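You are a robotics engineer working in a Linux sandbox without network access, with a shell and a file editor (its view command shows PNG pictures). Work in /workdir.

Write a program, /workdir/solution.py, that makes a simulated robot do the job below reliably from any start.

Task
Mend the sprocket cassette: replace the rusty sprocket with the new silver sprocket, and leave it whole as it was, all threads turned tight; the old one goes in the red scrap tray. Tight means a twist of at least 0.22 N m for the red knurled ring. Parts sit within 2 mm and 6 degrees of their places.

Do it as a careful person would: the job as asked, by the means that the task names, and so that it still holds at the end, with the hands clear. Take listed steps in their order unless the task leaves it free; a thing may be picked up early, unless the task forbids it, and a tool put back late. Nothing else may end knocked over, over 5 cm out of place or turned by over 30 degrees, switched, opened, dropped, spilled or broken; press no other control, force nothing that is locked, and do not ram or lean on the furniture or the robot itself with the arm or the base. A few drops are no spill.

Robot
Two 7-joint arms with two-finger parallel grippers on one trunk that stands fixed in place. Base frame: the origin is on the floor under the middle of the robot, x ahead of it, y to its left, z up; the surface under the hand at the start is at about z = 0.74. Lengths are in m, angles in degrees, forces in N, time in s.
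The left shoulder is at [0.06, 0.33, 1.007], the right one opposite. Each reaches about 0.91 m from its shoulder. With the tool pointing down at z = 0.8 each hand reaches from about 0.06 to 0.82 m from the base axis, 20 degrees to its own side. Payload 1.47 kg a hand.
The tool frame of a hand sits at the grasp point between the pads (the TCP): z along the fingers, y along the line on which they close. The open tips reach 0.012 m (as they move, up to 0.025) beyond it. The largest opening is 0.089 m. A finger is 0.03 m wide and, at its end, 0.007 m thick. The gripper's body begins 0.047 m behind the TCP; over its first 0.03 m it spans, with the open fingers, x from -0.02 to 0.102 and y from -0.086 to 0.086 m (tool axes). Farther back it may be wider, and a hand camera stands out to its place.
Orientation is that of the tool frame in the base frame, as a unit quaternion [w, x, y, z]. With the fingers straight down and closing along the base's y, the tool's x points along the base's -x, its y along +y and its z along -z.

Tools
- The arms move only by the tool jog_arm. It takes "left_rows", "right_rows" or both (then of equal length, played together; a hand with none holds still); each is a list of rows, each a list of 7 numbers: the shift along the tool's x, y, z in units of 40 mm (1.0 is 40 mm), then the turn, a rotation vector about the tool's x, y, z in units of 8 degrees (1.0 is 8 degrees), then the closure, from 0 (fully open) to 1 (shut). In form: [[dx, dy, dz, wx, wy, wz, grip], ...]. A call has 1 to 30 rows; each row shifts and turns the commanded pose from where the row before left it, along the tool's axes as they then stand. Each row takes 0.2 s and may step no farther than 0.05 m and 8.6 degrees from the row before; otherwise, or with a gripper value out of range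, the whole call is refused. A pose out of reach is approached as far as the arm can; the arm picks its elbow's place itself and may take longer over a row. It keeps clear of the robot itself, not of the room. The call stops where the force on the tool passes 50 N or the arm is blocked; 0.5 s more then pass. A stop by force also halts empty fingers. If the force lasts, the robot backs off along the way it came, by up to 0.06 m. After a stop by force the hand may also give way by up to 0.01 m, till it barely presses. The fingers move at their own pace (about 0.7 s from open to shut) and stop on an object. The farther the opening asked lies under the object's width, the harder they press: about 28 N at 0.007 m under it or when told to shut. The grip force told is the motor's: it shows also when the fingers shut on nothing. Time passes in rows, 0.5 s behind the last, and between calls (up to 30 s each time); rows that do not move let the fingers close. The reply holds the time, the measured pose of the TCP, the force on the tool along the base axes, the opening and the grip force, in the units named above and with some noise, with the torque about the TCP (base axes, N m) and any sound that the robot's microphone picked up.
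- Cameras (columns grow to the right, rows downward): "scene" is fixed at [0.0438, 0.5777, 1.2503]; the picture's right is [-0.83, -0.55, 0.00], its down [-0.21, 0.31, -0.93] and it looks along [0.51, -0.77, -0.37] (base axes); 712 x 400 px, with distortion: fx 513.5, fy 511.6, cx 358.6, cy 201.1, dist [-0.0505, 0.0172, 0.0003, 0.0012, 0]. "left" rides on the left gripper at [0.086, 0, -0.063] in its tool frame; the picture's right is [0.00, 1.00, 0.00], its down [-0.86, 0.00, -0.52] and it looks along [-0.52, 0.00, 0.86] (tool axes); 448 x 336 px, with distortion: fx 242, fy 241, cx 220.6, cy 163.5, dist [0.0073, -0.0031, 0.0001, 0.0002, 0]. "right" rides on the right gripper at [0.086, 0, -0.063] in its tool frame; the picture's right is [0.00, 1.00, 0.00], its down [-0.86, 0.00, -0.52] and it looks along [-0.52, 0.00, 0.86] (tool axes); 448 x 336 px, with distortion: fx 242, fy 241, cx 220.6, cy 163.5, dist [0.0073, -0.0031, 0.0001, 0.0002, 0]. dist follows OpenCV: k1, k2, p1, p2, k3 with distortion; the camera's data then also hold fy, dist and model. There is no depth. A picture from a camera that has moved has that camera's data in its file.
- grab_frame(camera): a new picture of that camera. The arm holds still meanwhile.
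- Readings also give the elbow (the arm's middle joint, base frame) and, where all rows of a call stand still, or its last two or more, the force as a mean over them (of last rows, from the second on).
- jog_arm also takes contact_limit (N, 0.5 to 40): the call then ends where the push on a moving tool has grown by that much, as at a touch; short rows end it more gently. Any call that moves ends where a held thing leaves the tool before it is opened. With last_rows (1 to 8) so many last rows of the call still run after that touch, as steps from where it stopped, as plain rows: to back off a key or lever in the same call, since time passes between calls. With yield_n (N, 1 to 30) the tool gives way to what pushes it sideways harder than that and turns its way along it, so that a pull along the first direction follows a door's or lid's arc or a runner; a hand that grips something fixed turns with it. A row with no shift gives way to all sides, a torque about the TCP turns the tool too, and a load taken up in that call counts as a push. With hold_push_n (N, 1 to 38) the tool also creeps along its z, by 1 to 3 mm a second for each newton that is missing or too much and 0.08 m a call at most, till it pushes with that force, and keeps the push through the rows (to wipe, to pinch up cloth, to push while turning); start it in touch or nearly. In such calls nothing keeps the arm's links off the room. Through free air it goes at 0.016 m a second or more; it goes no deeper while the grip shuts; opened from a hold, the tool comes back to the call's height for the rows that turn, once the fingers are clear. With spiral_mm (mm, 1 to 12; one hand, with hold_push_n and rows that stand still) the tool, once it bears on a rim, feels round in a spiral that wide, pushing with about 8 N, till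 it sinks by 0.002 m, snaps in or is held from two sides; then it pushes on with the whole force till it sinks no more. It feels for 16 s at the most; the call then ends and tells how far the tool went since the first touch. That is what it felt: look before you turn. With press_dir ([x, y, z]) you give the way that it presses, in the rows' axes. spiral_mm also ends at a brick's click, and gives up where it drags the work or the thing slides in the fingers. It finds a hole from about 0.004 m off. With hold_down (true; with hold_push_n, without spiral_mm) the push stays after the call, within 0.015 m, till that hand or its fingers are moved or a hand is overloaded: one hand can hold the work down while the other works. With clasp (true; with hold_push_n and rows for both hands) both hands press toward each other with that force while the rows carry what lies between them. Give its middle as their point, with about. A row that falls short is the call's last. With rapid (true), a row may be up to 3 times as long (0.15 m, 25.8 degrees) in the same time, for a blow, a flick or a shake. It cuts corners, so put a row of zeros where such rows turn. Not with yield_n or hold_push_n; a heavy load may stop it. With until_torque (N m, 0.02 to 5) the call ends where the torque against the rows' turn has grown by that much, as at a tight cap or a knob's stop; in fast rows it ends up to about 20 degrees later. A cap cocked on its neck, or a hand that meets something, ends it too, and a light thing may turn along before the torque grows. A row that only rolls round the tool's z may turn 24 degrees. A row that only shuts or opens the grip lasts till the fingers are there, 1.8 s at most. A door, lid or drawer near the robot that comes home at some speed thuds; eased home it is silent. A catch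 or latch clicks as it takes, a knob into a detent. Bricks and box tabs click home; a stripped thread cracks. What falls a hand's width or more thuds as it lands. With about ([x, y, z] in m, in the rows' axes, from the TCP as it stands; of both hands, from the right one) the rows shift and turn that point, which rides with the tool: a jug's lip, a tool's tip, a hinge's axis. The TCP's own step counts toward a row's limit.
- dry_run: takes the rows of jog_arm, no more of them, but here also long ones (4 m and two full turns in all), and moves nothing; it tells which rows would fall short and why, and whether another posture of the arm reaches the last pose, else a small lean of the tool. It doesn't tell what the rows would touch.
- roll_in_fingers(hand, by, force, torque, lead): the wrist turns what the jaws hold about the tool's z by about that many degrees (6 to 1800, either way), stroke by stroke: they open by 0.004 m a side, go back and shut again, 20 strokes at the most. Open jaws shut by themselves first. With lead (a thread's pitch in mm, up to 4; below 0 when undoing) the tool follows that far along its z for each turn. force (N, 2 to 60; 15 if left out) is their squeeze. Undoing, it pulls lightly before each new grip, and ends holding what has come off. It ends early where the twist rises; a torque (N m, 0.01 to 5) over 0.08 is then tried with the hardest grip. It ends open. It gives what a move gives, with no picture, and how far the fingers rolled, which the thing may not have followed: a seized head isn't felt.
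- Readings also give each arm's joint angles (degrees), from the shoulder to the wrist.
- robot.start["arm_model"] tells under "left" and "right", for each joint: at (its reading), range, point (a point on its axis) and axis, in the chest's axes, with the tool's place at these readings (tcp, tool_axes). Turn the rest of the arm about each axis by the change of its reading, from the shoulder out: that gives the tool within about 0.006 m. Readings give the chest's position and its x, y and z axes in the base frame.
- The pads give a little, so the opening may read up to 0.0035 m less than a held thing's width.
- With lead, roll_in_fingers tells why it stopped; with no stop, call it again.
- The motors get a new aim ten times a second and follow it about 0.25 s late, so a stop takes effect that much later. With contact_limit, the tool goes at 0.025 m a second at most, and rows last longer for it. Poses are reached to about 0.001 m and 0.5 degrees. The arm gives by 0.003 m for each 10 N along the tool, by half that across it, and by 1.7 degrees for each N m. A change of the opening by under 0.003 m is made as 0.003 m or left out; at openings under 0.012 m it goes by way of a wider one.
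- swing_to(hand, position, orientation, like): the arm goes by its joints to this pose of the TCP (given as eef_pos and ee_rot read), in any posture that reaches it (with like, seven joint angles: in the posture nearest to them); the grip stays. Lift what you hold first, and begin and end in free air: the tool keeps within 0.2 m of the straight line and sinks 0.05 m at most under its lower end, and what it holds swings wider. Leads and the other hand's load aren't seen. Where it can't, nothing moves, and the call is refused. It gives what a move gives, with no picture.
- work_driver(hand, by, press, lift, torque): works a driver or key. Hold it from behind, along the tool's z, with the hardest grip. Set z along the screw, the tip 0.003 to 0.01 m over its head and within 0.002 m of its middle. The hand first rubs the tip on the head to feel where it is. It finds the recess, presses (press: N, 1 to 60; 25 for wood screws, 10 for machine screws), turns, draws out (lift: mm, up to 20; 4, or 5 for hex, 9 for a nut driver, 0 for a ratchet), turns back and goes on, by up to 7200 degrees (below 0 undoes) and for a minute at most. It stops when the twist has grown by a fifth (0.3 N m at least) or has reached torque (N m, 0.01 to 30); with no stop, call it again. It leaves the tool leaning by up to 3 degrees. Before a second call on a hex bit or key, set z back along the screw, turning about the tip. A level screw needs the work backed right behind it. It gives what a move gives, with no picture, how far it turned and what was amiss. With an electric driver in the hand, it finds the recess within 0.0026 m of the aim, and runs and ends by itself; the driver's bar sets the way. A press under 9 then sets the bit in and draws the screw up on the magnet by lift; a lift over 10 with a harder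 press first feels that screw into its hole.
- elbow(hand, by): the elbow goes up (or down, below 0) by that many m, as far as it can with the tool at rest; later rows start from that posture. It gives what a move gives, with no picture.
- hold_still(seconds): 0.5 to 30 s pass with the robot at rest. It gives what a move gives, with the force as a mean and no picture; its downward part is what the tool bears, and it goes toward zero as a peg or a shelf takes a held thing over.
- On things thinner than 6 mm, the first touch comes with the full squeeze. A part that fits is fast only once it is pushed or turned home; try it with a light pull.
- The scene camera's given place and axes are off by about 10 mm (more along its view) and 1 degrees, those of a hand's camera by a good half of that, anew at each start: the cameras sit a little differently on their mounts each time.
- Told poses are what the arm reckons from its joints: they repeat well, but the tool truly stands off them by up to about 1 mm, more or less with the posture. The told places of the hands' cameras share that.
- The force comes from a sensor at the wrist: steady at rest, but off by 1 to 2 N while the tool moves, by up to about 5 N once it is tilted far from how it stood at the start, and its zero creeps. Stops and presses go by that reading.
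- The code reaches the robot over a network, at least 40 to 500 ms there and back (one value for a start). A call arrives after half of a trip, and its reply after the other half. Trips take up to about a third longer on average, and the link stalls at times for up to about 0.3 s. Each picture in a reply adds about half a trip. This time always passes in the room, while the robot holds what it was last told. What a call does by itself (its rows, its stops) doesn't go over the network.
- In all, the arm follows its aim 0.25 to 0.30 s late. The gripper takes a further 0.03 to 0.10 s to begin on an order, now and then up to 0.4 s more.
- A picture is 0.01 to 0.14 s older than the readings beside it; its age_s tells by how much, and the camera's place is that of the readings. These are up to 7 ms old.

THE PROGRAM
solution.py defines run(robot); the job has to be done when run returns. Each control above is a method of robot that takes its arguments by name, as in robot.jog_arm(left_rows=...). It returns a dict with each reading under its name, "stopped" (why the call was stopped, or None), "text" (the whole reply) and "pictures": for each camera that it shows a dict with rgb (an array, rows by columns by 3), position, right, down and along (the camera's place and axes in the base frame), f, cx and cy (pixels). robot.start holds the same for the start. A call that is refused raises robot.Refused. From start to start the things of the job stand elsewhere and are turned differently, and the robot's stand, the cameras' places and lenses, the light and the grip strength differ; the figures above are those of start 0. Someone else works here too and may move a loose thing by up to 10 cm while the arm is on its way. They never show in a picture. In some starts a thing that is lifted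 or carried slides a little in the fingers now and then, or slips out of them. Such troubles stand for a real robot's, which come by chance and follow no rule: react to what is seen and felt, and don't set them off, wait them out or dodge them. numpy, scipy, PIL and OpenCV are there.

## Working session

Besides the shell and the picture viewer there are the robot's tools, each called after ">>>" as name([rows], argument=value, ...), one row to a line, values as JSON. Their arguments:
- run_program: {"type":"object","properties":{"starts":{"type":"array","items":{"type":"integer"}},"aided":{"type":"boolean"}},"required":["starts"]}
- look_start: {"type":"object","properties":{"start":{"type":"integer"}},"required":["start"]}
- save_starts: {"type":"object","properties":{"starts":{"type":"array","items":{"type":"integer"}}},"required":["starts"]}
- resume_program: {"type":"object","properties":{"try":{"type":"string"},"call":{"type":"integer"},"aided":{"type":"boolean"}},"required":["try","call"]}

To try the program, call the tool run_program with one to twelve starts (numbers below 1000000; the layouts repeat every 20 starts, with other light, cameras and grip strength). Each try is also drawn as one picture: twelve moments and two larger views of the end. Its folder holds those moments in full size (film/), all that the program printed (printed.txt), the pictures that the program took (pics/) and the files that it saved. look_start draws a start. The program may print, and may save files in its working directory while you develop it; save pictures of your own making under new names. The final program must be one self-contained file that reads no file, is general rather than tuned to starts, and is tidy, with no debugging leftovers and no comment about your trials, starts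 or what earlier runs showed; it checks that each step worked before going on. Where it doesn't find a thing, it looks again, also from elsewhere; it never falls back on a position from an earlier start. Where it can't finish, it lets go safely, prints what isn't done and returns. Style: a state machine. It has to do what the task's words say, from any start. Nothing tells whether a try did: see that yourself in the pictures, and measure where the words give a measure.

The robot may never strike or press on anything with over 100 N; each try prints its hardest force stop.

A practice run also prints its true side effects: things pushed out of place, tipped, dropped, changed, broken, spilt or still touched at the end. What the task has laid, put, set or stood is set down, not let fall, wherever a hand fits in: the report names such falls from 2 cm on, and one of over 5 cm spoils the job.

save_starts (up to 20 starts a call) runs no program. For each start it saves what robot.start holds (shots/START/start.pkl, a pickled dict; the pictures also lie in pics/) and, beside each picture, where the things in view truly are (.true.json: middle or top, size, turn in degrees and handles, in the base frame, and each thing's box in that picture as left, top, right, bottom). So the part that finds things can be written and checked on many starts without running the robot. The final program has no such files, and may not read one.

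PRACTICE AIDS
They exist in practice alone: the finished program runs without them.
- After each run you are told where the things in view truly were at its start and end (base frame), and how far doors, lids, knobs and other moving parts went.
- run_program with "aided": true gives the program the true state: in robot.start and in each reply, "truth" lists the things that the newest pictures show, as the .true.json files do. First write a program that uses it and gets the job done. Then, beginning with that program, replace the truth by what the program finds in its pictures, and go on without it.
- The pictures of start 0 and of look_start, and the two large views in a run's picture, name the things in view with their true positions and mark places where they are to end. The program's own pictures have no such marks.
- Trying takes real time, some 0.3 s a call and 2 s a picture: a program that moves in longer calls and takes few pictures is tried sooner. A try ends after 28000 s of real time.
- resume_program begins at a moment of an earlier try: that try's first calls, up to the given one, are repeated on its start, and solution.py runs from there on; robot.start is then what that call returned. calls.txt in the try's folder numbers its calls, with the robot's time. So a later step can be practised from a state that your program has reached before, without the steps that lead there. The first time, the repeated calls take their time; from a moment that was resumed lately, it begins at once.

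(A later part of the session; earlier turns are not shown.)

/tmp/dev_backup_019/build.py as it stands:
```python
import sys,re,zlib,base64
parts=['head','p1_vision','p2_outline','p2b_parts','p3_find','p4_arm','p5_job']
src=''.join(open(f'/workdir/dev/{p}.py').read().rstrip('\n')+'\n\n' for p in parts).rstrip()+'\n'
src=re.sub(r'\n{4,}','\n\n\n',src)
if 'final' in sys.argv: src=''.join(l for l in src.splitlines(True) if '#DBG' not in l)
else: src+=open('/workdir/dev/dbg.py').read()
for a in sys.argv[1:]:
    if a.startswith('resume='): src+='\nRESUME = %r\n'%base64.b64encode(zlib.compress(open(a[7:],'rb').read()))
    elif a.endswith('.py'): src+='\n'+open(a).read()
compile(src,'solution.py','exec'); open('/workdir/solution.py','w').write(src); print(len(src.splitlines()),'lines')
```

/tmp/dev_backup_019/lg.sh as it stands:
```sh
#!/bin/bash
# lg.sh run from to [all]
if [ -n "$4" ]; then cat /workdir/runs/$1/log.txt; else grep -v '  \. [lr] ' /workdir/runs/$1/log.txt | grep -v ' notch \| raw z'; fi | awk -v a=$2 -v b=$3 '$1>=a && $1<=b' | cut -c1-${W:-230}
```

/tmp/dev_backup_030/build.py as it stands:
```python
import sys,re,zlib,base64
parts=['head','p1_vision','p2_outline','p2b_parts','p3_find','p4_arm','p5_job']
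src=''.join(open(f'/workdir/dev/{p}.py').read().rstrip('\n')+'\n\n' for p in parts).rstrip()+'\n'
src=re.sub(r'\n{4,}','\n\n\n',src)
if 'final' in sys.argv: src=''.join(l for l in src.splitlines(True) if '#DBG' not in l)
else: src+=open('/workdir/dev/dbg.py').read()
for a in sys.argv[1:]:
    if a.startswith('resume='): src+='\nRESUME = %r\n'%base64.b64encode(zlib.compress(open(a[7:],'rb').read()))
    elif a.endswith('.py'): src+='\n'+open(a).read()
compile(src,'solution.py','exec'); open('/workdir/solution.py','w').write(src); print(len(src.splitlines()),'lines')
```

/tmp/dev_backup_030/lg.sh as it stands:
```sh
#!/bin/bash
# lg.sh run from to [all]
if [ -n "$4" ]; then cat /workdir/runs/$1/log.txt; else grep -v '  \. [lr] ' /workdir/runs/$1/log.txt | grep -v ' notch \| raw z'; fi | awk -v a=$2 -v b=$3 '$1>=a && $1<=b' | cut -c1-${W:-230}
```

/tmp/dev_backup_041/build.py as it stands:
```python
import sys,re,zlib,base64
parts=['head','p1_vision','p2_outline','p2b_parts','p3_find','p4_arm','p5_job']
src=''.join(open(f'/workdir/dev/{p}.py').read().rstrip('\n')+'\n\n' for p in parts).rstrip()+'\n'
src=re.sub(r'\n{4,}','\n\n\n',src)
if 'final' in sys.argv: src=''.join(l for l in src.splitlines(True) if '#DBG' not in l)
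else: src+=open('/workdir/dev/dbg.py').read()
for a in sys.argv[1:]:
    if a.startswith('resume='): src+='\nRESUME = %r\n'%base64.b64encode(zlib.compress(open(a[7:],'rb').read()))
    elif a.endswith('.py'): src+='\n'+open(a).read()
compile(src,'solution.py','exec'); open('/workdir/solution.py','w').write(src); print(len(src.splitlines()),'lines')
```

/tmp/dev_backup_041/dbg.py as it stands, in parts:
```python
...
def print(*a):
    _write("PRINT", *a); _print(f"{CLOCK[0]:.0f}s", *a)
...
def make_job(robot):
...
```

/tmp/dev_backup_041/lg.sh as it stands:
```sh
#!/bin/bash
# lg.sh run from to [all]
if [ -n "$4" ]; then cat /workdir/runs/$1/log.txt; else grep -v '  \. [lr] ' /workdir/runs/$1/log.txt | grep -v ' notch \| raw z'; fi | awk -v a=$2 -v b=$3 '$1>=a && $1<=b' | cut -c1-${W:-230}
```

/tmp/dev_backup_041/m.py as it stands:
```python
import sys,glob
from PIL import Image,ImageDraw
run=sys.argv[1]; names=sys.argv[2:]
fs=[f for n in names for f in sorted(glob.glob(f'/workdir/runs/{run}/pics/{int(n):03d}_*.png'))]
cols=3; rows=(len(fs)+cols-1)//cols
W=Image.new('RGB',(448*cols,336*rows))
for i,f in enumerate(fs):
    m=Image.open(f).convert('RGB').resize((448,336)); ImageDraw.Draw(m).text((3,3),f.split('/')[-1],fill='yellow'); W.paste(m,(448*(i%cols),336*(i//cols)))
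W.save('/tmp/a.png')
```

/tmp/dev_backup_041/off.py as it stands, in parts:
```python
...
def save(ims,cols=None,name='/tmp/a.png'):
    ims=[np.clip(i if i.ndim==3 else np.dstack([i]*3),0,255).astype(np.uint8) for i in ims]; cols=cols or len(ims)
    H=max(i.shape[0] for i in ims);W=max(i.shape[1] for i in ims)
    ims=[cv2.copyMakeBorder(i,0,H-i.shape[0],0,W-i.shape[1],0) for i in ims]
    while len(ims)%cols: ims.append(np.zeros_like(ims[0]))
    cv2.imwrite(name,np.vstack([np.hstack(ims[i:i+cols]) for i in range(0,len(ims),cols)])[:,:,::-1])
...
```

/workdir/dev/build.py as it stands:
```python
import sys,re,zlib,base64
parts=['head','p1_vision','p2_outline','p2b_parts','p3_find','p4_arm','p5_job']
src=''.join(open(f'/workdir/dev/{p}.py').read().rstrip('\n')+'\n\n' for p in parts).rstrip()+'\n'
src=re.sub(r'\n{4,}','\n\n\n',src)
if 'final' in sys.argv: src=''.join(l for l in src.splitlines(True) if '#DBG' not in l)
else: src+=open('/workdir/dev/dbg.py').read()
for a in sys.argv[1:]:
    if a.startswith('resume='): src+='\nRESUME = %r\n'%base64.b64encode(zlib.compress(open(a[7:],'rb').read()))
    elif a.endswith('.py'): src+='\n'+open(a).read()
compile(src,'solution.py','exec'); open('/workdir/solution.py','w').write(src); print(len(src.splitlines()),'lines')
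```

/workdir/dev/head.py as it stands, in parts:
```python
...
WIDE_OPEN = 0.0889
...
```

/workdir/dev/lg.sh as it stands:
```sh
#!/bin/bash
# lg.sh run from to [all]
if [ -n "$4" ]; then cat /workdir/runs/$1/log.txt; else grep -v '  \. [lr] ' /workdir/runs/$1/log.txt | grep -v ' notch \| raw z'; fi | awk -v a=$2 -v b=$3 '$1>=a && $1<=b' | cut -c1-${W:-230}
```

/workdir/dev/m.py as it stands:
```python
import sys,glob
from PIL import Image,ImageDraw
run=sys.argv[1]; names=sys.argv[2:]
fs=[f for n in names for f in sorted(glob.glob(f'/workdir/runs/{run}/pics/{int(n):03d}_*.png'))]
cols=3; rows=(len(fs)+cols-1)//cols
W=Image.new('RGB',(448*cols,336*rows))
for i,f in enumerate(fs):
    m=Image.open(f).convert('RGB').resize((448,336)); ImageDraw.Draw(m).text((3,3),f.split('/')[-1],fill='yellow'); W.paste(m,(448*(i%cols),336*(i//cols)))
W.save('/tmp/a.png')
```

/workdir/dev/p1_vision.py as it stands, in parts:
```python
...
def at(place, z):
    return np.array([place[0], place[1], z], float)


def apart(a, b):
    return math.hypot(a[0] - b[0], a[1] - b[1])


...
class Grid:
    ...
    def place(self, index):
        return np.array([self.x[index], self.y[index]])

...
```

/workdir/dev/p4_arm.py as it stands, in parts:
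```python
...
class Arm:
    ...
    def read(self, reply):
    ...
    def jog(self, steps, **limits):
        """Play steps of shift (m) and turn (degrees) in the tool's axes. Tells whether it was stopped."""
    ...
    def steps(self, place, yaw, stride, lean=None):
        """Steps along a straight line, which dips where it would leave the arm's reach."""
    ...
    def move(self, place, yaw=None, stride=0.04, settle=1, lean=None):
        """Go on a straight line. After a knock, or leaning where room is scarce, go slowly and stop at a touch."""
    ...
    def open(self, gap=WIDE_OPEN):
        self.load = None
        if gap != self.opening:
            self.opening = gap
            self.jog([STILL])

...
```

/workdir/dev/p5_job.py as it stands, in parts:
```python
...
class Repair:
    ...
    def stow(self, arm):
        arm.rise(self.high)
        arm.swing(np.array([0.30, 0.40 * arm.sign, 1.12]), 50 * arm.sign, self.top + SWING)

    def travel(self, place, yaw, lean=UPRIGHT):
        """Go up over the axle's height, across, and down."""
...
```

View /tmp/a.png

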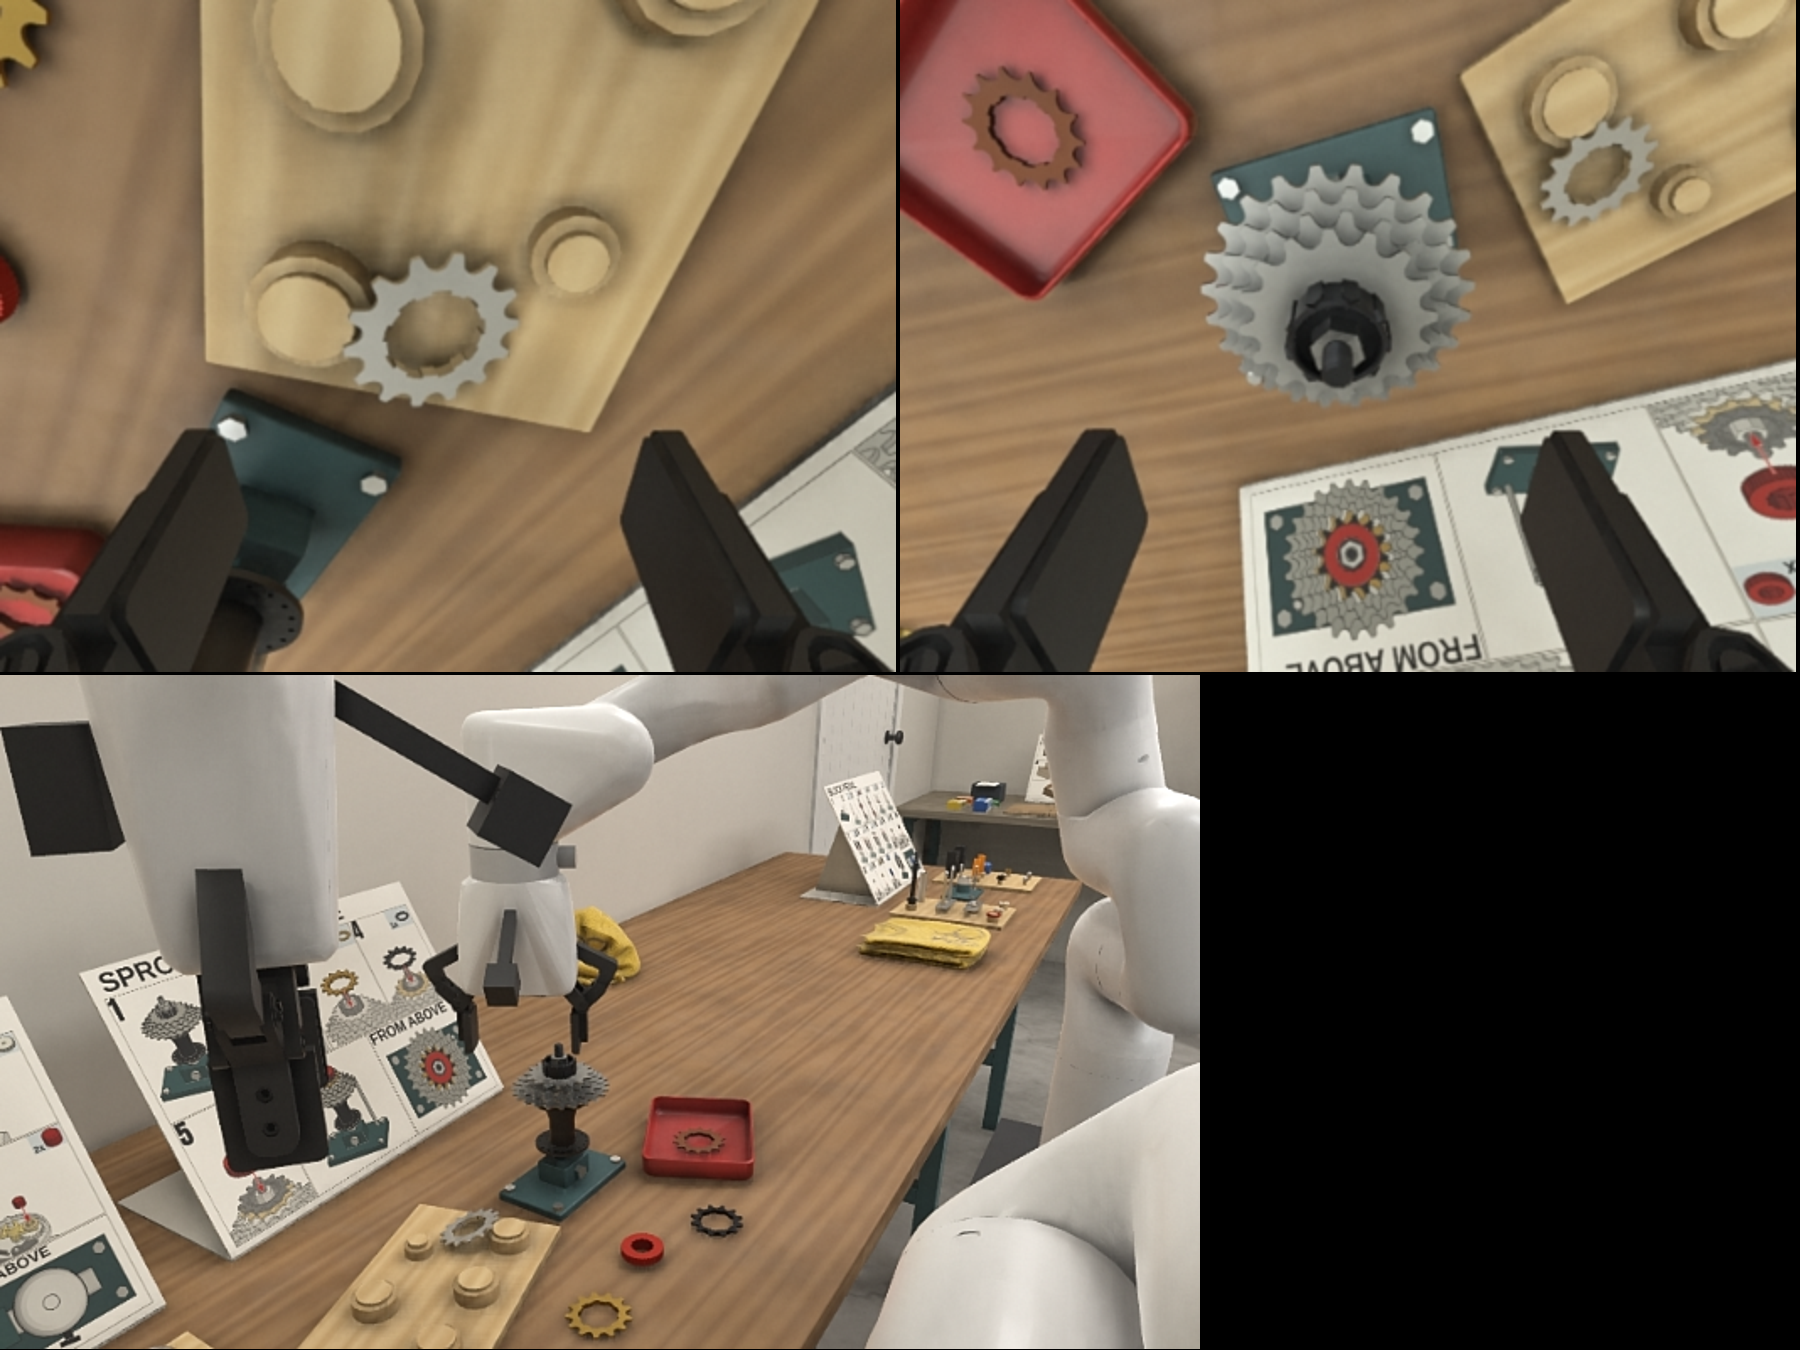

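```bash
cd /workdir; cat > /tmp/last.py <<'E'
import sys,re,glob,os
from PIL import Image,ImageDraw
run=sys.argv[1]; ims=[]
for s in sys.argv[2:]:
    d=f'runs/{run}_start{s}'
    L=open(d+'/log.txt').read().split('\n')
    k=max(i for i,l in enumerate(L) if 'DROP' in l or 'slipped out' in l and i==max(j for j,m in enumerate(L) if 'DROP' in m))
    print('==',s,L[k][:110])
    st=[l for l in L[k:] if 'STATE fetch' in l][0]; print('  ',st)
    tr=[l for l in L[k:] if 'PIC' in l and '[' in l][:2]; print('  ',*[t[:150] for t in tr],sep='\n   ')
    print('  ',[l for l in L if '  hub ' in l][0][:70])
    f=sorted(glob.glob(d+'/pics/*_scene.png'))[-1]
    m=Image.open(f).convert('RGB'); ImageDraw.Draw(m).text((3,3),f'{s} '+os.path.basename(f),fill='red'); ims.append(m)
W=Image.new('RGB',(712*2,400*((len(ims)+1)//2)))
for i,m in enumerate(ims): W.paste(m,(712*(i%2),400*(i//2)))
W.save('/tmp/a.png')
E
python3 /tmp/last.py 047 11 3 5 1 14 17 19 7 8 16 12
```

```text
== 11  410.1 DROP silver sprocket [563.50 61.00 942.20] from hub 141.68
    411.2 STATE fetch silver sprocket #248
  
    411.2       PIC 247 new silver sprocket [0.527, 0.099, 0.765] y-121.0 t32
    528.7       PIC 289 new silver sprocket [0.531, 0.104, 0.765] y-126.0 t31; sprocket board [0.596, 0.136, 0.754] y-128.0 t0
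     31.7    hub [679.99 -19.64] top 894.93 phase -0.0114
== 3  435.8 DROP rusty sprocket [467.40 -73.20 941.70] from hub 55.07
    437.1 STATE fetch rusty sprocket #230
  
    501.2       PIC 266 rusty sprocket [0.449, -0.218, 0.746] y71.0 t180; red scrap tray [0.444, -0.208, 0.752] y-78.0 t0
    598.9       PIC 315 rusty sprocket [0.452, -0.22, 0.746] y72.0 t180; red scrap tray [0.452, -0.204, 0.752] y-78.0 t0
     36.8    hub [480.13 -19.63] top 895.14 phase 0.1178
== 5  292.7 DROP black sprocket [461.70 -38.80 941.10] from hub 74.82
    294.1 STATE fetch black sprocket #170
  
    688.1       PIC 302 black sprocket [0.39, 0.003, 0.839] y-48.0 t159
     32.0    hub [529.64 -70.16] top 894.93 phase -0.2579
== 1  390.7 DROP rusty sprocket [647.90 30.70 940.50] from hub 58.16
    391.9 STATE fetch rusty sprocket #201
  
     36.6    hub [679.55 79.49] top 894.44 phase -0.1591
== 14  885.2 DROP black sprocket [458.20 36.20 943.80] from hub 22.65
    886.6 STATE fetch black sprocket #461
  
    886.6       PIC 460 black sprocket [0.418, 0.688, 0.748] y-123.0 t16
     40.0    hub [480.12 30.48] top 894.85 phase -0.1629
== 17 1168.9 DROP black sprocket [437.10 81.40 943.50] from hub 42.24
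   1170.1 STATE fetch black sprocket #636
  
   1170.1       PIC 635 black sprocket [0.414, 0.082, 0.747] y-41.0 t169
     35.5    hub [479.31 80.01] top 894.55 phase 0.0784
== 19  658.4 DROP rusty sprocket [531.50 -207.00 941.00] from hub 136.75
    659.7 STATE fetch rusty sprocket #315
  
     38.5    hub [531.05 -70.26] top 895.14 phase -0.2409
== 7  322.0 DROP silver sprocket [580.00 29.40 941.90] from hub 50.39
    323.0 STATE fetch silver sprocket #225
  
    323.0       PIC 224 new silver sprocket [0.76, -0.065, 0.742] y-83.0 t180
     30.2    hub [581.34 -20.97] top 894.34 phase -0.1863
== 8  217.5 DROP gold sprocket [524.30 172.40 940.30] from hub 140.53
    218.5 STATE fetch gold sprocket #138
  
    218.5       PIC 137 new silver sprocket [0.55, 0.198, 0.766] y-63.0 t0; gold sprocket [0.556, 0.117, 0.742] y-28.0 t0
     31.3    hub [630.03 79.82] top 894.64 phase -0.1084
== 16  186.6 DROP black sprocket [582.90 109.40 940.90] from hub 101.68
    187.7 STATE fetch black sprocket #114
  
     34.1    hub [680.13 79.63] top 895.54 phase -0.343
== 12  386.4 DROP rusty sprocket [642.30 -175.20 948.20] from hub 156.20
    387.9 STATE fetch rusty sprocket #225
  
    387.9       PIC 224 rusty sprocket [0.638, -0.063, 0.779] y-109.0 t74
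     35.7    hub [629.41 -19.53] top 894.83 phase -0.1125
```

View /tmp/a.png

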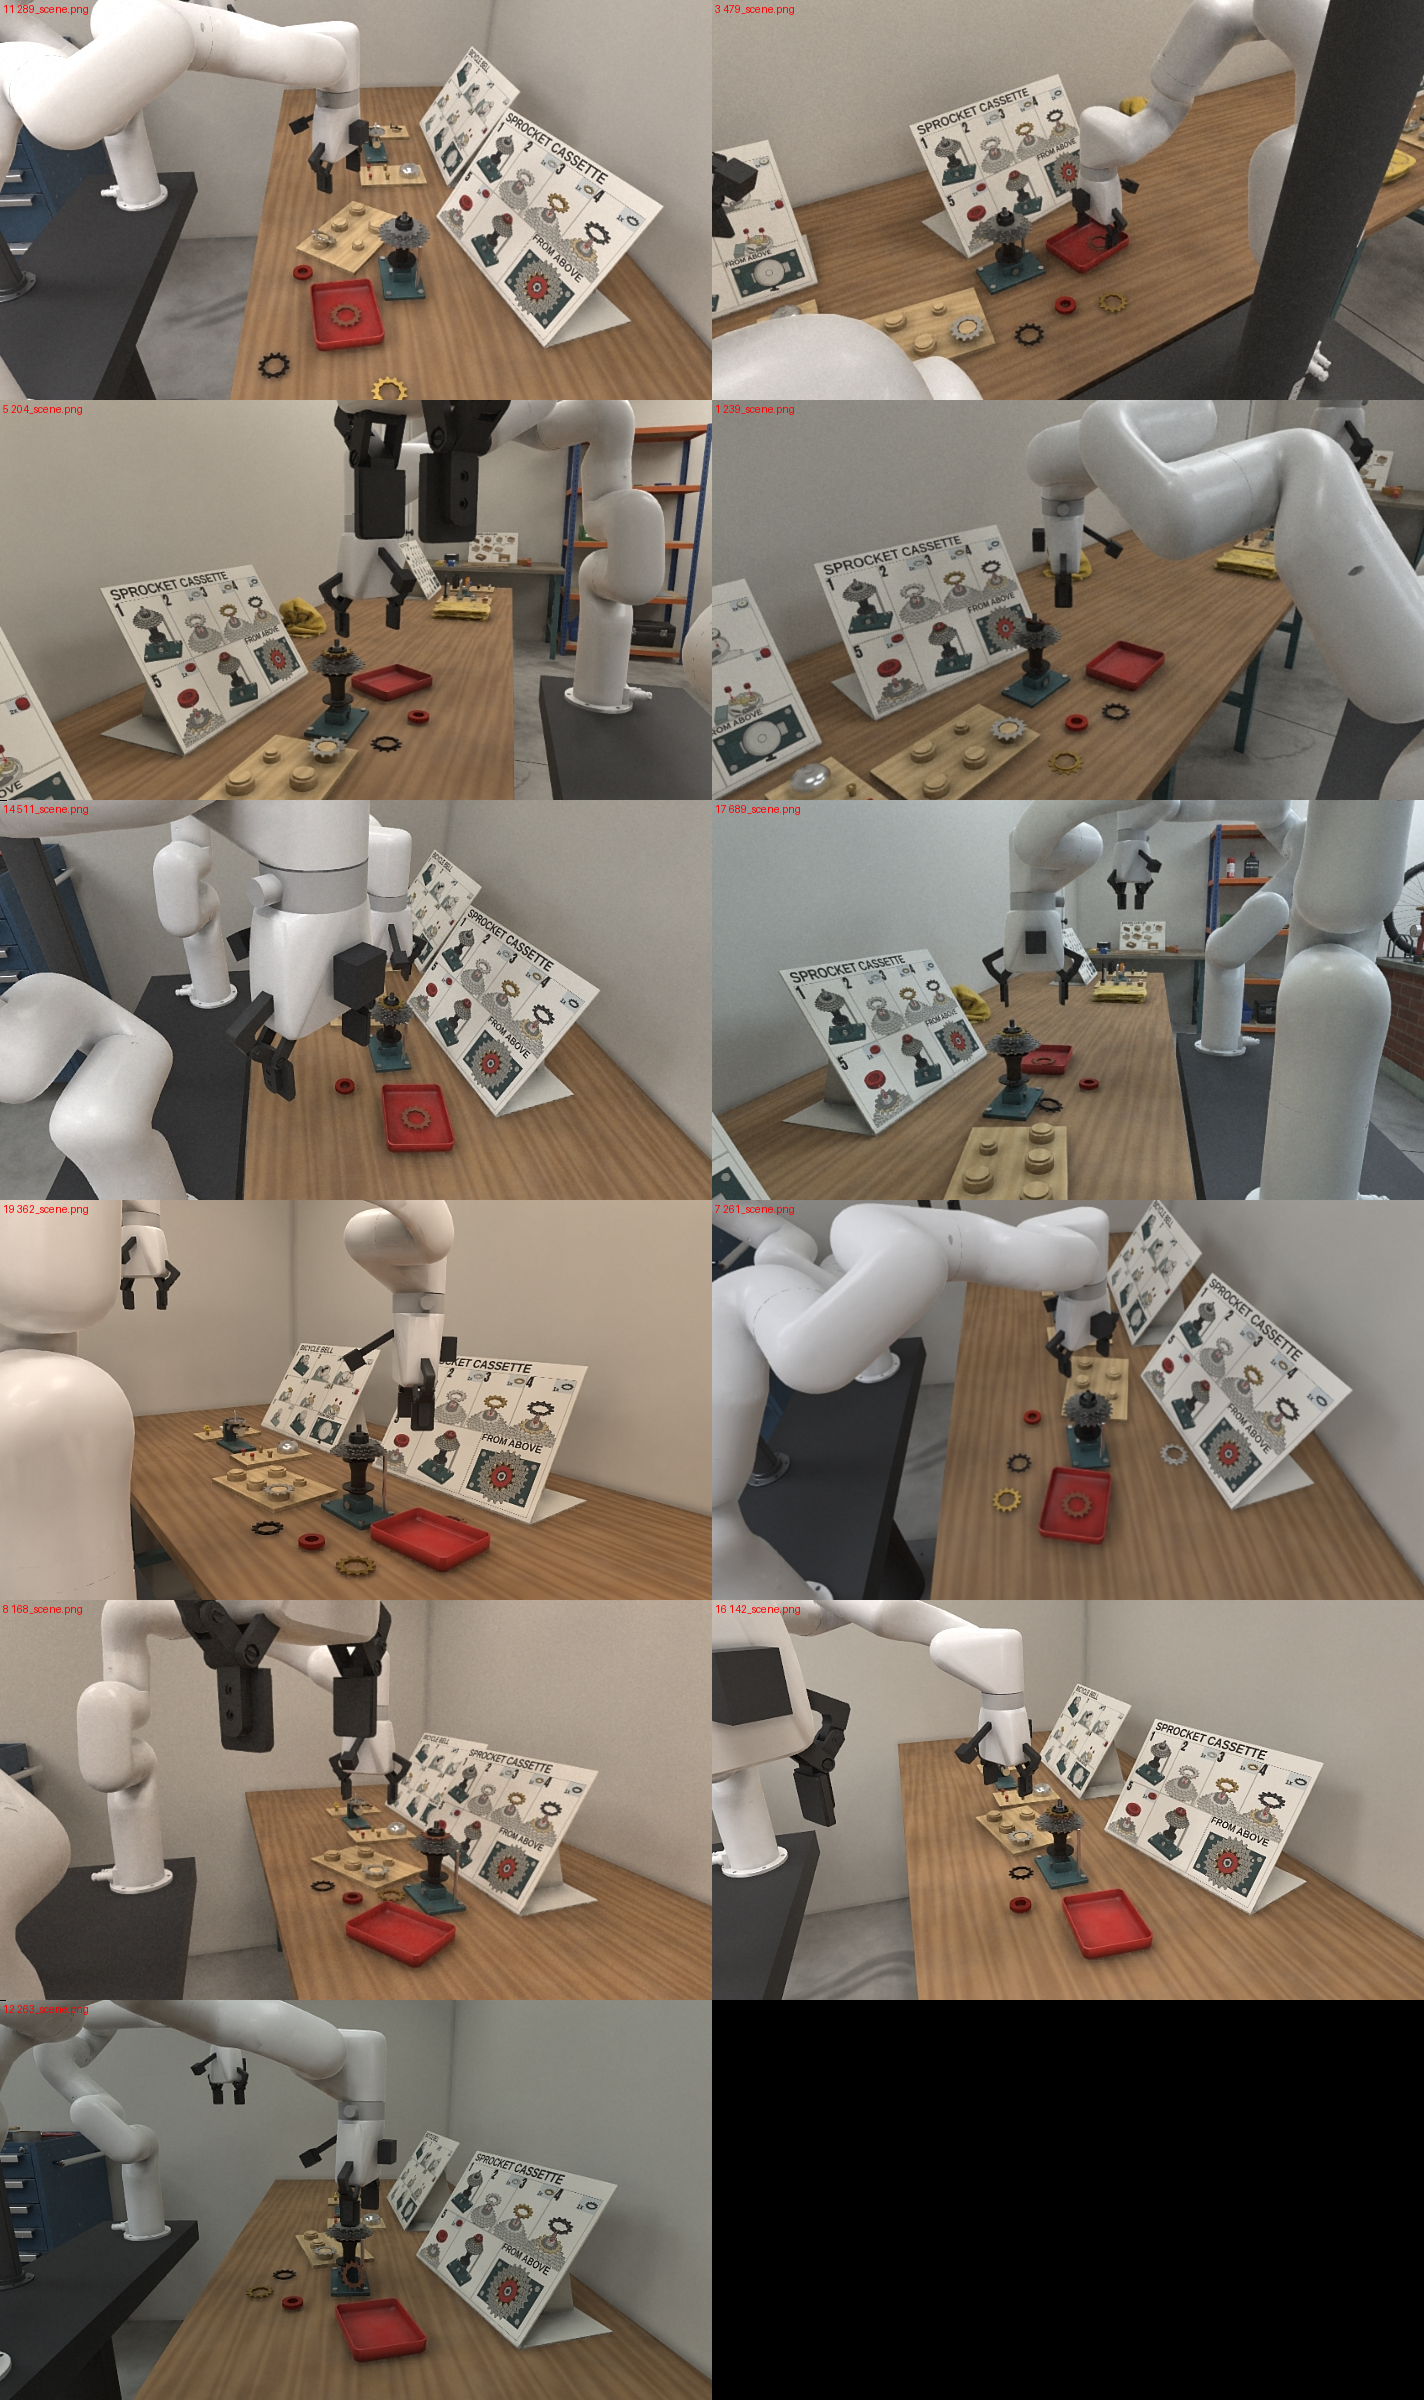

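```bash
cd /workdir; W=200 dev/lg.sh 047_start3 435 640 | grep -v 'PIC [0-9]* $\|afar None'| head -40;  W=200 dev/lg.sh 047_start5 292 480 | grep -v 'PIC [0-9]* $\|afar None' | head -30
```

```text
 435.8 DROP rusty sprocket [467.40 -73.20 941.70] from hub 55.07
 435.8 PRINT the rusty sprocket slipped (test)
 435.8 STATE note_loss rusty sprocket #227
 437.1 STATE fetch rusty sprocket #230
 439.8    on hub None
 444.7    from afar [[0.4462 -0.2166 0.7463] 1.53 0.983]
 450.4    seen rusty sprocket [445.06 -216.09 747.43] 172.49 0. 0.781 yaw -20.73 -27.51 lean [0. 0.] room 0.0579
 457.3    touch rusty sprocket found-expected -1.16
 465.4 PRINT the fingers did not get hold of the rusty sprocket
 465.4 STATE fetch rusty sprocket #247
 480.4    seen rusty sprocket [445.66 -218.62 747.41] 172.52 0. 0.8008 yaw -308.56 -307.48 lean [0. 0.] room 0.0988
 486.2    touch rusty sprocket found-expected -1.13
 493.5 PRINT the fingers did not get hold of the rusty sprocket
 493.5 STATE fetch rusty sprocket #261
 501.2       PIC 266 rusty sprocket [0.449, -0.218, 0.746] y71.0 t180; red scrap tray [0.444, -0.208, 0.752] y-78.0 t0
 501.2    seen rusty sprocket [449.67 -218.25 747.91] 172.76 0. 0.7956 yaw -264.81 -307.24 lean [0. 0.] room 0.0977
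 513.4    touch rusty sprocket found-expected -1.64
 521.8 PRINT the fingers did not get hold of the rusty sprocket
 521.8 STATE fetch rusty sprocket #276
 536.1    seen rusty sprocket [449.84 -215.99 748.21] 172.59 0. 0.8403 yaw -65.00 -27.41 lean [0. 0.] room 0.0572
 548.3    touch rusty sprocket found-expected -2.00
 554.9 HEARD stops so far: 1, the hardest at 50 N | stopped in row 1 (right hand): the held thing left the tool; the commanded pose is now the measured one
 556.2 PRINT the fingers did not get hold of the rusty sprocket
 556.2 STATE fetch rusty sprocket #293
 564.0    seen rusty sprocket [451.86 -216.57 748.11] 173.06 0. 0.869 yaw -64.68 -26.94 lean [0. 0.] room 0.0575
 575.9    touch rusty sprocket found-expected -1.63
 583.2 HEARD stops so far: 1, the hardest at 50 N | stopped in row 1 (right hand): the held thing left the tool; the commanded pose is now the measured one
 584.7 PRINT the fingers did not get hold of the rusty sprocket
 584.7 STATE fetch rusty sprocket #308
 598.9       PIC 315 rusty sprocket [0.452, -0.22, 0.746] y72.0 t180; red scrap tray [0.452, -0.204, 0.752] y-78.0 t0
 598.9    seen rusty sprocket [452.73 -221.09 748.02] 173.79 0. 0.8063 yaw -264.73 -266.21 lean [0. 0.] room 0.1001
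 606.0    touch rusty sprocket found-expected -1.85
 613.6 HEARD stops so far: 1, the hardest at 50 N | stopped in row 2 (right hand): the held thing left the tool; the commanded pose is now the measured one
 613.6 PRINT the rusty sprocket slipped out of the fingers
 613.6 STATE note_loss rusty sprocket #323
 615.1       PIC 325 rusty sprocket [0.454, -0.22, 0.746] y72.0 t180; red scrap tray [0.45, -0.205, 0.752] y-78.0 t0
 615.1 STATE fetch rusty sprocket #326
 627.0       PIC 331 rusty sprocket [0.453, -0.22, 0.746] y72.0 t180; red scrap tray [0.449, -0.206, 0.752] y-78.0 t0
 627.0    on hub None
 630.2    from afar [[0.4528 -0.2203 0.7478] 1.49 0.9609]
 292.7 DROP black sprocket [461.70 -38.80 941.10] from hub 74.82
 292.7 PRINT the black sprocket slipped (test)
 292.7 STATE note_loss black sprocket #167
 294.1 STATE fetch black sprocket #170
 296.2    on hub None
 298.5    from afar [[0.5042 0.0532 0.7692] 8.65 0.5816]
 303.9    from afar [[0.7194 -0.2221 0.7698] 6.39 0.5843]
 316.9    on hub None
 319.6    from afar [[0.4274 -0.0291 0.7449] 2.45 0.986]
 319.6 STATE fetch black sprocket #185
 325.0    seen black sprocket [427.66 -27.97 742.07] 7.46 0. 0.6968 yaw 0.3438 -12.54 lean [-1.52 -6.83] room 0.0113
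 341.1    touch black sprocket found-expected 0.1786
 349.5 STATE turn_over black sprocket #200
 389.8 PRINT the fingers did not get hold of the black sprocket
 389.8 STATE turn_over black sprocket #210
 404.2 HEARD stopped in row 1 (left hand): the held thing left the tool; the commanded pose is now the measured one
 415.8 PRINT the fingers did not get hold of the black sprocket
 415.8 STATE turn_over black sprocket #218
 442.1 PRINT the fingers did not get hold of the black sprocket
 442.1 STATE turn_over black sprocket #226
 468.3 PRINT the fingers did not get hold of the black sprocket
 468.3 STATE turn_over black sprocket #234
```

```bash
cd /workdir; for s in 8 16 17; do grep -m3 '  seen ' <(awk '/DROP/{b=""} {b=b"\n"$0} END{print b}' runs/047_start$s/log.txt) | cut -c1-200; done; cat dev/x6.py | head -50
```

```text
 227.8    seen gold sprocket [556.59 116.89 744.91] -28.43 0. 0.7728 yaw 11.71 291.57 lean [-13.95 -5.51] room -0.0071
 227.8    seen gold sprocket [556.69 116.87 744.86] -28.33 0. 0.7946 yaw 11.71 11.67 lean [3.03 -14.69] room -0.0067
 240.9    seen gold sprocket [556.06 116.94 745.34] -28.06 0. 0.9523 yaw 299.74 291.94 lean [-13.91 -5.60] room -0.0066
 258.6    seen black sprocket [600.73 99.30 742.58] 131.12 0. 0.7589 yaw 12.17 11.12 lean [2.89 -14.72] room -0.0048
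 271.4    seen black sprocket [600.93 98.87 742.67] 131.34 0. 0.7141 yaw 297.74 11.34 lean [2.95 -14.71] room -0.0051
 271.4    seen black sprocket [600.81 98.87 742.81] 131.35 0. 0.7176 yaw 297.74 291.35 lean [-13.97 -5.46] room -0.0095
1539.3    seen black sprocket [414.29 81.60 746.46] 79.71 11.18 0.663 yaw 0.1146 -0.348 lean [0.2644 -26.17] room -0.0054
KINDS = ["wait", "tw6", "rockx", "tw12", "rocky", "shake"]
TURN = [0]
def _clings(self, part):
    arm, yaw = self.main, self.main.yaw
    self.draw_up(part, self.top + HUB_RIM + part.height)
    def test():
        y = arm.yaw
        stiff = arm.twist(8, stride=2, until_torque=0.12); t = arm.yaw - y
        arm.twist(y - arm.yaw, stride=4)
        return stiff
    if not test(): log("TEST free at once"); return False
    for k in range(6):
        kind = KINDS[TURN[0] % len(KINDS)]; TURN[0] += 1; T = []
        if kind == "wait": arm.jog([STILL] * 15)
        if kind[:2] == "tw":
            a = int(kind[2:])
            for angle in (a, -2 * a, a): arm.twist(angle, stride=3); T.append(arm.torque[2])
        if kind[:4] == "rock":
            ax = np.array([1.0, 0, 0]) if kind[4] == "x" else np.array([0, 1.0, 0]); c = arm.grasp.place
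            for angle in (8, -16, 8):
                n = int(abs(angle) / 4); w = ax * angle / n
                arm.jog([np.r_[c - turn_about(w) @ c, w]] * n); T.append(np.linalg.norm(arm.torque[:2])); T.append(np.linalg.norm(arm.force))
        if kind == "shake":
            arm.jog([[0, 0, 0.004 * s, 0, 0, 0] for s in (1, 1, -1, -1) * 3] + [STILL]); T.append(arm.force[2])
        stiff = test()
        r = self.robot.grab_frame(camera=arm.side); d = {x["name"]: x for x in r["truth"]}
        log("TEST", kind, "STILL" if stiff else "parted", T, " ".join(f'{n[:1]} {d[n]["centre"][2]} {d[n].get("yaw")} t{d[n].get("tilt")}' for n in (part.name, self.stack[-2].name) if n in d))
        if not stiff: return False
    return True
Repair.clings = _clings
def run(robot):
    job = make_job(robot); part = job.stack[-1]; done = 0; state = job.choose
    while CLOCK[0] < 1200:
        log_state(job, state)
        try: state = state()
        except Lost as t: print(t); state = job.note_loss
        except Trouble as t: print(t); state = job.recover
        if state is None: break
        job.visits[state.__name__, job.part] = 1
        if job.arm.load is part and part not in job.stack and state == job.choose:
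            job.part = part; state = job.fit
        if part not in job.stack and state == job.lay_down: break
```

```bash
cd /workdir; cat > dev/x7.py <<'E'
def run(robot):
    job = make_job(robot); arm = job.main; hub = job.hub
    arm.open()
    for yaw, gap, zs in ((0, WIDE_OPEN, (0.758, 0.775, 0.795, 0.815)), (-40, 0.072, (0.765, 0.785, 0.805)), (-90, 0.072, (0.765, 0.785, 0.805, 0.825)), (-90, 0.03, (0.77, 0.785, 0.805, 0.825)), (-90, 0.0, (0.772, 0.785, 0.805, 0.825))):
        yaw = -yaw * arm.sign
        for z in zs:
            arm.knocked = False
            start = at(hub - [0.16, 0], z)
            if abs(arm.yaw - yaw) > 3 or apart(arm.place, start) > 0.02: job.travel(at(start, 0.85), yaw)
            arm.open(gap); arm.move(start, yaw)
            hit = arm.jog(arm.steps(at(hub - [0.06, 0], z), yaw, 0.004), contact_limit=2.5)
            log("PROBE yaw", yaw, "gap", gap, "behind", (job.top + job.largest.seat - arm.place[2]) * 1000, "half", (apart(arm.place, hub) - 0.05) * 1000, hit, arm.force, arm.torque)
            arm.move(start, yaw)
    job.stow(arm)
E
grep STATE runs/047_start8/log.txt | head -5
```

```text
   0.0 STATE find_cassette  #0
   5.7 STATE measure_cassette  #4
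  31.3 STATE survey  #26
  38.5 STATE unscrew red ring #31
 145.0 STATE lay_down red ring #88
```

```bash
cd /workdir; python3 dev/build.py resume=runs/047_start8/state_31.pkl dev/x7.py; grep -n 'swing_to\|grab' runs/047_start8/calls.txt | head -20
```

```text
1800 lines
1:1 2.6 s swing_to
2:2 4.6 s swing_to
4:4 5.8 s grab_frame
6:6 7.5 s grab_frame
8:8 9.1 s grab_frame
11:11 11.9 s grab_frame
14:14 14.7 s grab_frame
17:17 17.7 s grab_frame
19:19 19.2 s grab_frame
21:21 23.8 s swing_to
29:29 37.4 s swing_to
31:31 38.6 s grab_frame
33:33 44.0 s swing_to
88:88 145.1 s grab_frame
91:91 148.9 s grab_frame
92:92 149.1 s grab_frame
99:99 166.1 s swing_to
112:112 182.6 s grab_frame
115:115 186.8 s grab_frame
116:116 187.0 s grab_frame
```

>>> resume_program(try="047_start8", call=31, aided=true)

```text
start 8: the program crashed; ended at 43 s after 3 calls; force stops 0; side effects: scrap tray is still touched; picture: runs/048_start8/film.png
truly, at the start (base frame, m): new silver sprocket middle [0.55, 0.197, 0.766], turned -65.0 degrees; gold sprocket middle [0.63, 0.08, 0.879], turned -90.0 degrees; black sprocket middle [0.63, 0.08, 0.884], turned -90.0 degrees; red knurled ring middle [0.63, 0.08, 0.888], turned -90.0 degrees; rusty sprocket middle [0.63, 0.08, 0.874], turned -90.0 degrees; scrap tray top [0.513, -0.038, 0.744], turned -58.0 degrees; red scrap tray middle [0.513, -0.038, 0.752], turned -58.0 degrees
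truly, at the end (base frame, m): new silver sprocket middle [0.55, 0.197, 0.766], turned -65.0 degrees; gold sprocket middle [0.63, 0.08, 0.879], turned -90.0 degrees; black sprocket middle [0.63, 0.08, 0.884], turned -90.0 degrees; red knurled ring middle [0.63, 0.08, 0.888], turned -90.0 degrees; rusty sprocket middle [0.63, 0.08, 0.874], turned -90.0 degrees; scrap tray top [0.516, -0.036, 0.744], turned -59.0 degrees; red scrap tray middle [0.516, -0.036, 0.752], turned -59.0 degrees; sprocket board middle [0.553, 0.282, 0.754], turned -65.0 degrees; cassette leaflet middle [0.835, 0.182, 0.873], turned -87.0 degrees; red peg cap middle [0.605, 0.468, 0.763], turned -90.0 degrees; brass striker ring middle [0.651, 0.468, 0.763], turned -90.0 degrees
Traceback (most recent call last):
  File "solution.py", line 1796, in run
    arm.open(gap); arm.move(start, yaw)
                   ~~~~~~~~^^^^^^^^^^^^
  File "solution.py", line 775, in move
    raise Trouble(f"the {self.side} arm did not get where it was sent")
<run_path>.Trouble: the left arm did not get where it was sent
```

```bash
cd /workdir; grep STATE runs/047_start7/log.txt | head -4; n=$(grep -m1 'STATE unscrew' runs/047_start7/log.txt | sed 's/.*#//'); python3 dev/build.py resume=runs/047_start7/state_$n.pkl dev/x7.py; echo $n
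```

```text
   0.0 STATE find_cassette  #0
   5.5 STATE measure_cassette  #4
  30.2 STATE survey  #26
  37.2 STATE unscrew red ring #31
1800 lines
31
```

>>> resume_program(try="047_start7", call=31, aided=true)

```text
start 7: the program ran to its end; ended at 184 s after 70 calls; force stops 0; side effects: none; picture: runs/049_start7/film.png
truly, at the start (base frame, m): new silver sprocket middle [0.579, 0.105, 0.766], turned -103.0 degrees; gold sprocket middle [0.58, -0.02, 0.879], turned -90.0 degrees; black sprocket middle [0.58, -0.02, 0.884], turned -90.0 degrees; red knurled ring middle [0.58, -0.02, 0.888], turned -90.0 degrees; rusty sprocket middle [0.58, -0.02, 0.874], turned -90.0 degrees; scrap tray top [0.538, -0.169, 0.744], turned -106.0 degrees; sprocket board middle [0.633, 0.171, 0.754], turned -103.0 degrees; red peg cap middle [0.555, 0.368, 0.763], turned -90.0 degrees
truly, at the end (base frame, m): new silver sprocket middle [0.579, 0.105, 0.766], turned -103.0 degrees; gold sprocket middle [0.58, -0.02, 0.879], turned -90.0 degrees; black sprocket middle [0.58, -0.02, 0.884], turned -90.0 degrees; red knurled ring middle [0.58, -0.02, 0.888], turned -90.0 degrees; rusty sprocket middle [0.58, -0.02, 0.874], turned -90.0 degrees; scrap tray top [0.538, -0.169, 0.744], turned -106.0 degrees; red peg cap middle [0.555, 0.42, 0.763], turned -90.0 degrees; red peg cap middle [0.555, 0.368, 0.763], turned -90.0 degrees
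```

```bash
cd /workdir; grep PROBE runs/049_start7/log.txt | cut -c1-170
```

```text
  44.7 PROBE yaw 0 gap 0.0889 behind 98.84 half 55.04 True [-0.5 -0.3 0.2] [0.04 -0.05 -0.02]
  51.2 PROBE yaw 0 gap 0.0889 behind 82.04 half 48.94 True [-0.8 -0.3 0.1] [0.03 -0.08 -0.02]
  58.5 PROBE yaw 0 gap 0.0889 behind 63.04 half 34.94 True [-0.1 -0.7 -0.4] [0.1 -0.01 -0.01]
  66.7 PROBE yaw 0 gap 0.0889 behind 41.94 half 11.54 False [-0.1 0.2 -0.3] [-0.01 -0.02 -0.01]
  80.0 PROBE yaw -40 gap 0.072 behind 91.24 half 47.45 True [-0.6 -0.5 0.] [0.06 -0.07 -0.04]
  87.1 PROBE yaw -40 gap 0.072 behind 72.54 half 38.56 True [-1.00 0.1 0.4] [0.01 -0.09 0.01]
  94.3 PROBE yaw -40 gap 0.072 behind 52.64 half 35.34 True [-1.10 -0.2 -0.3] [0.07 -0.1 0.02]
 106.8 PROBE yaw -90 gap 0.072 behind 92.14 half 49.14 True [-0.3 -0.1 -0.4] [0.03 -0.01 -0.01]
 112.3 PROBE yaw -90 gap 0.072 behind 72.54 half 70.35 True [-1.00 -0.8 -0.7] [0.09 -0.03 -0.05]
 117.2 PROBE yaw -90 gap 0.072 behind 50.24 half 74.45 True [-0.3 -0.2 0.1] [0.05 -0.03 -0.01]
 122.9 PROBE yaw -90 gap 0.072 behind 32.24 half 59.84 True [-0.7 -0.6 0.6] [0.08 -0.09 -0.02]
 130.9 PROBE yaw -90 gap 0.03 behind 88.04 half 49.55 True [-1.30 -0.8 0.4] [0.12 -0.15 -0.03]
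 137.2 PROBE yaw -90 gap 0.03 behind 71.94 half 53.65 True [-0.5 -0.6 0.1] [0.07 -0.02 -0.01]
 142.8 PROBE yaw -90 gap 0.03 behind 51.64 half 64.74 True [-0.7 -0.7 0.2] [0.11 -0.09 -0.01]
 149.2 PROBE yaw -90 gap 0.03 behind 31.64 half 50.44 True [-0.2 -0.2 0.2] [0.05 -0.01 0.]
 157.2 PROBE yaw -90 gap 0. behind 85.04 half 49.25 True [-1.60 -0.7 0.6] [0.09 -0.19 -0.03]
 163.7 PROBE yaw -90 gap 0. behind 72.44 half 50.75 True [-1.40 -0.9 0.3] [0.13 -0.16 -0.02]
 170.1 PROBE yaw -90 gap 0. behind 51.34 half 50.04 True [-1.30 -0.9 0.5] [0.1 -0.1 -0.03]
 176.9 PROBE yaw -90 gap 0. behind 32.44 half 44.14 True [-0.6 -0.2 0.] [0.05 -0.08 -0.01]
```

```bash
cd /workdir; W=170 dev/lg.sh 047_start1 390 700 | grep -v 'PIC [0-9]* $\|afar None' | head -24; echo; W=170 dev/lg.sh 047_start19 658 760 | grep -v 'PIC [0-9]* $\|afar None' | head -24; ls runs/047_start1/pics/*right.png runs/047_start1/pics/*left.png | sed 's/.*\///' | sort | awk -F_ '$1>236 && $1<275' | tr '\n' ' '; echo;  ls runs/047_start19/pics/*t.png | sed 's/.*\///' | sort | awk -F_ '$1>358 && $1<395' | tr '\n' ' '
```

```text
 390.7 DROP rusty sprocket [647.90 30.70 940.50] from hub 58.16
 390.7 PRINT the rusty sprocket slipped (test)
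 390.7 STATE note_loss rusty sprocket #198
 391.9 STATE fetch rusty sprocket #201
 394.2    on hub [[0.6841 0.081 0.8831] 6.90 0.4613]
 398.1    on hub [[0.6846 0.0805 0.8821] 9.37 0.4384]
 398.1 STATE fetch rusty sprocket #207
 402.0    on hub None
 443.0    from afar [[0.6953 0.3441 0.7452] 3.94 0.5072]
 443.0 STATE fetch rusty sprocket #227
 458.0    on hub [[0.681 0.08 0.8857] 5.78 0.3502]
 458.0 STATE fetch rusty sprocket #233
 461.9    on hub [[0.6819 0.0799 0.8858] 7.40 0.3947]
 461.9 STATE fetch rusty sprocket #237
 465.9    on hub [[0.683 0.0807 0.8842] 7.69 0.3973]
 465.9 STATE fetch rusty sprocket #241
 469.8    on hub [[0.6836 0.0807 0.8818] 9.16 0.3827]
 469.8 STATE fetch rusty sprocket #245
 473.8    on hub [[0.6835 0.0807 0.8821] 7.24 0.3608]
 473.8 STATE fetch rusty sprocket #249
 477.8    on hub [[0.6832 0.0805 0.8836] 7.86 0.3895]
 477.8 STATE fetch rusty sprocket #253
 481.7    on hub [[0.682 0.0799 0.8865] 8.71 0.4017]
 481.7 STATE fetch rusty sprocket #257

 658.4 DROP rusty sprocket [531.50 -207.00 941.00] from hub 136.75
 658.4 PRINT the rusty sprocket slipped (test)
 658.4 STATE note_loss rusty sprocket #312
 659.7 STATE fetch rusty sprocket #315
 663.7    on hub None
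 732.0    patch [0.1671 -0.3983] 0.
 732.0    leaning []
 732.0    patch [0.0151 -0.0983] 0.
 732.0    leaning []
 732.0    patch [0.0151 -0.3363] 0.
 732.0    leaning []
 732.0    patch [0.0851 0.1117] 0.
 732.0    leaning []
 732.0    patch [0.0511 -0.0623] 0.
 732.0    leaning []
 732.0 PRINT the rusty sprocket is not in sight
 732.0 STATE fetch rusty sprocket #338
 740.0    on hub None
 756.5    from afar [[0.3668 -0.0361 0.7456] 3.49 0.5861]
238_left.png 241_left.png 243_left.png 245_left.png 247_left.png 249_left.png 251_left.png 253_left.png 257_left.png 259_left.png 262_left.png 264_left.png 267_left.png 270_left.png 273_left.png 
361_right.png 364_right.png 366_right.png 368_right.png 370_right.png 372_right.png 374_right.png 377_right.png 380_right.png 382_right.png 384_right.png 386_right.png 389_right.png 391_right.png 393_right.png 
```

```bash
cd /workdir; python3 dev/m.py 047_start1 241 257 259; cp /tmp/a.png /tmp/b.png; python3 dev/m.py 047_start19 366 372 386; python3 -c "
from PIL import Image
W=Image.new('RGB',(1344,672)); W.paste(Image.open('/tmp/b.png'),(0,0)); W.paste(Image.open('/tmp/a.png'),(0,336)); W.save('/tmp/a.png')"
```

```text
(no output)
```

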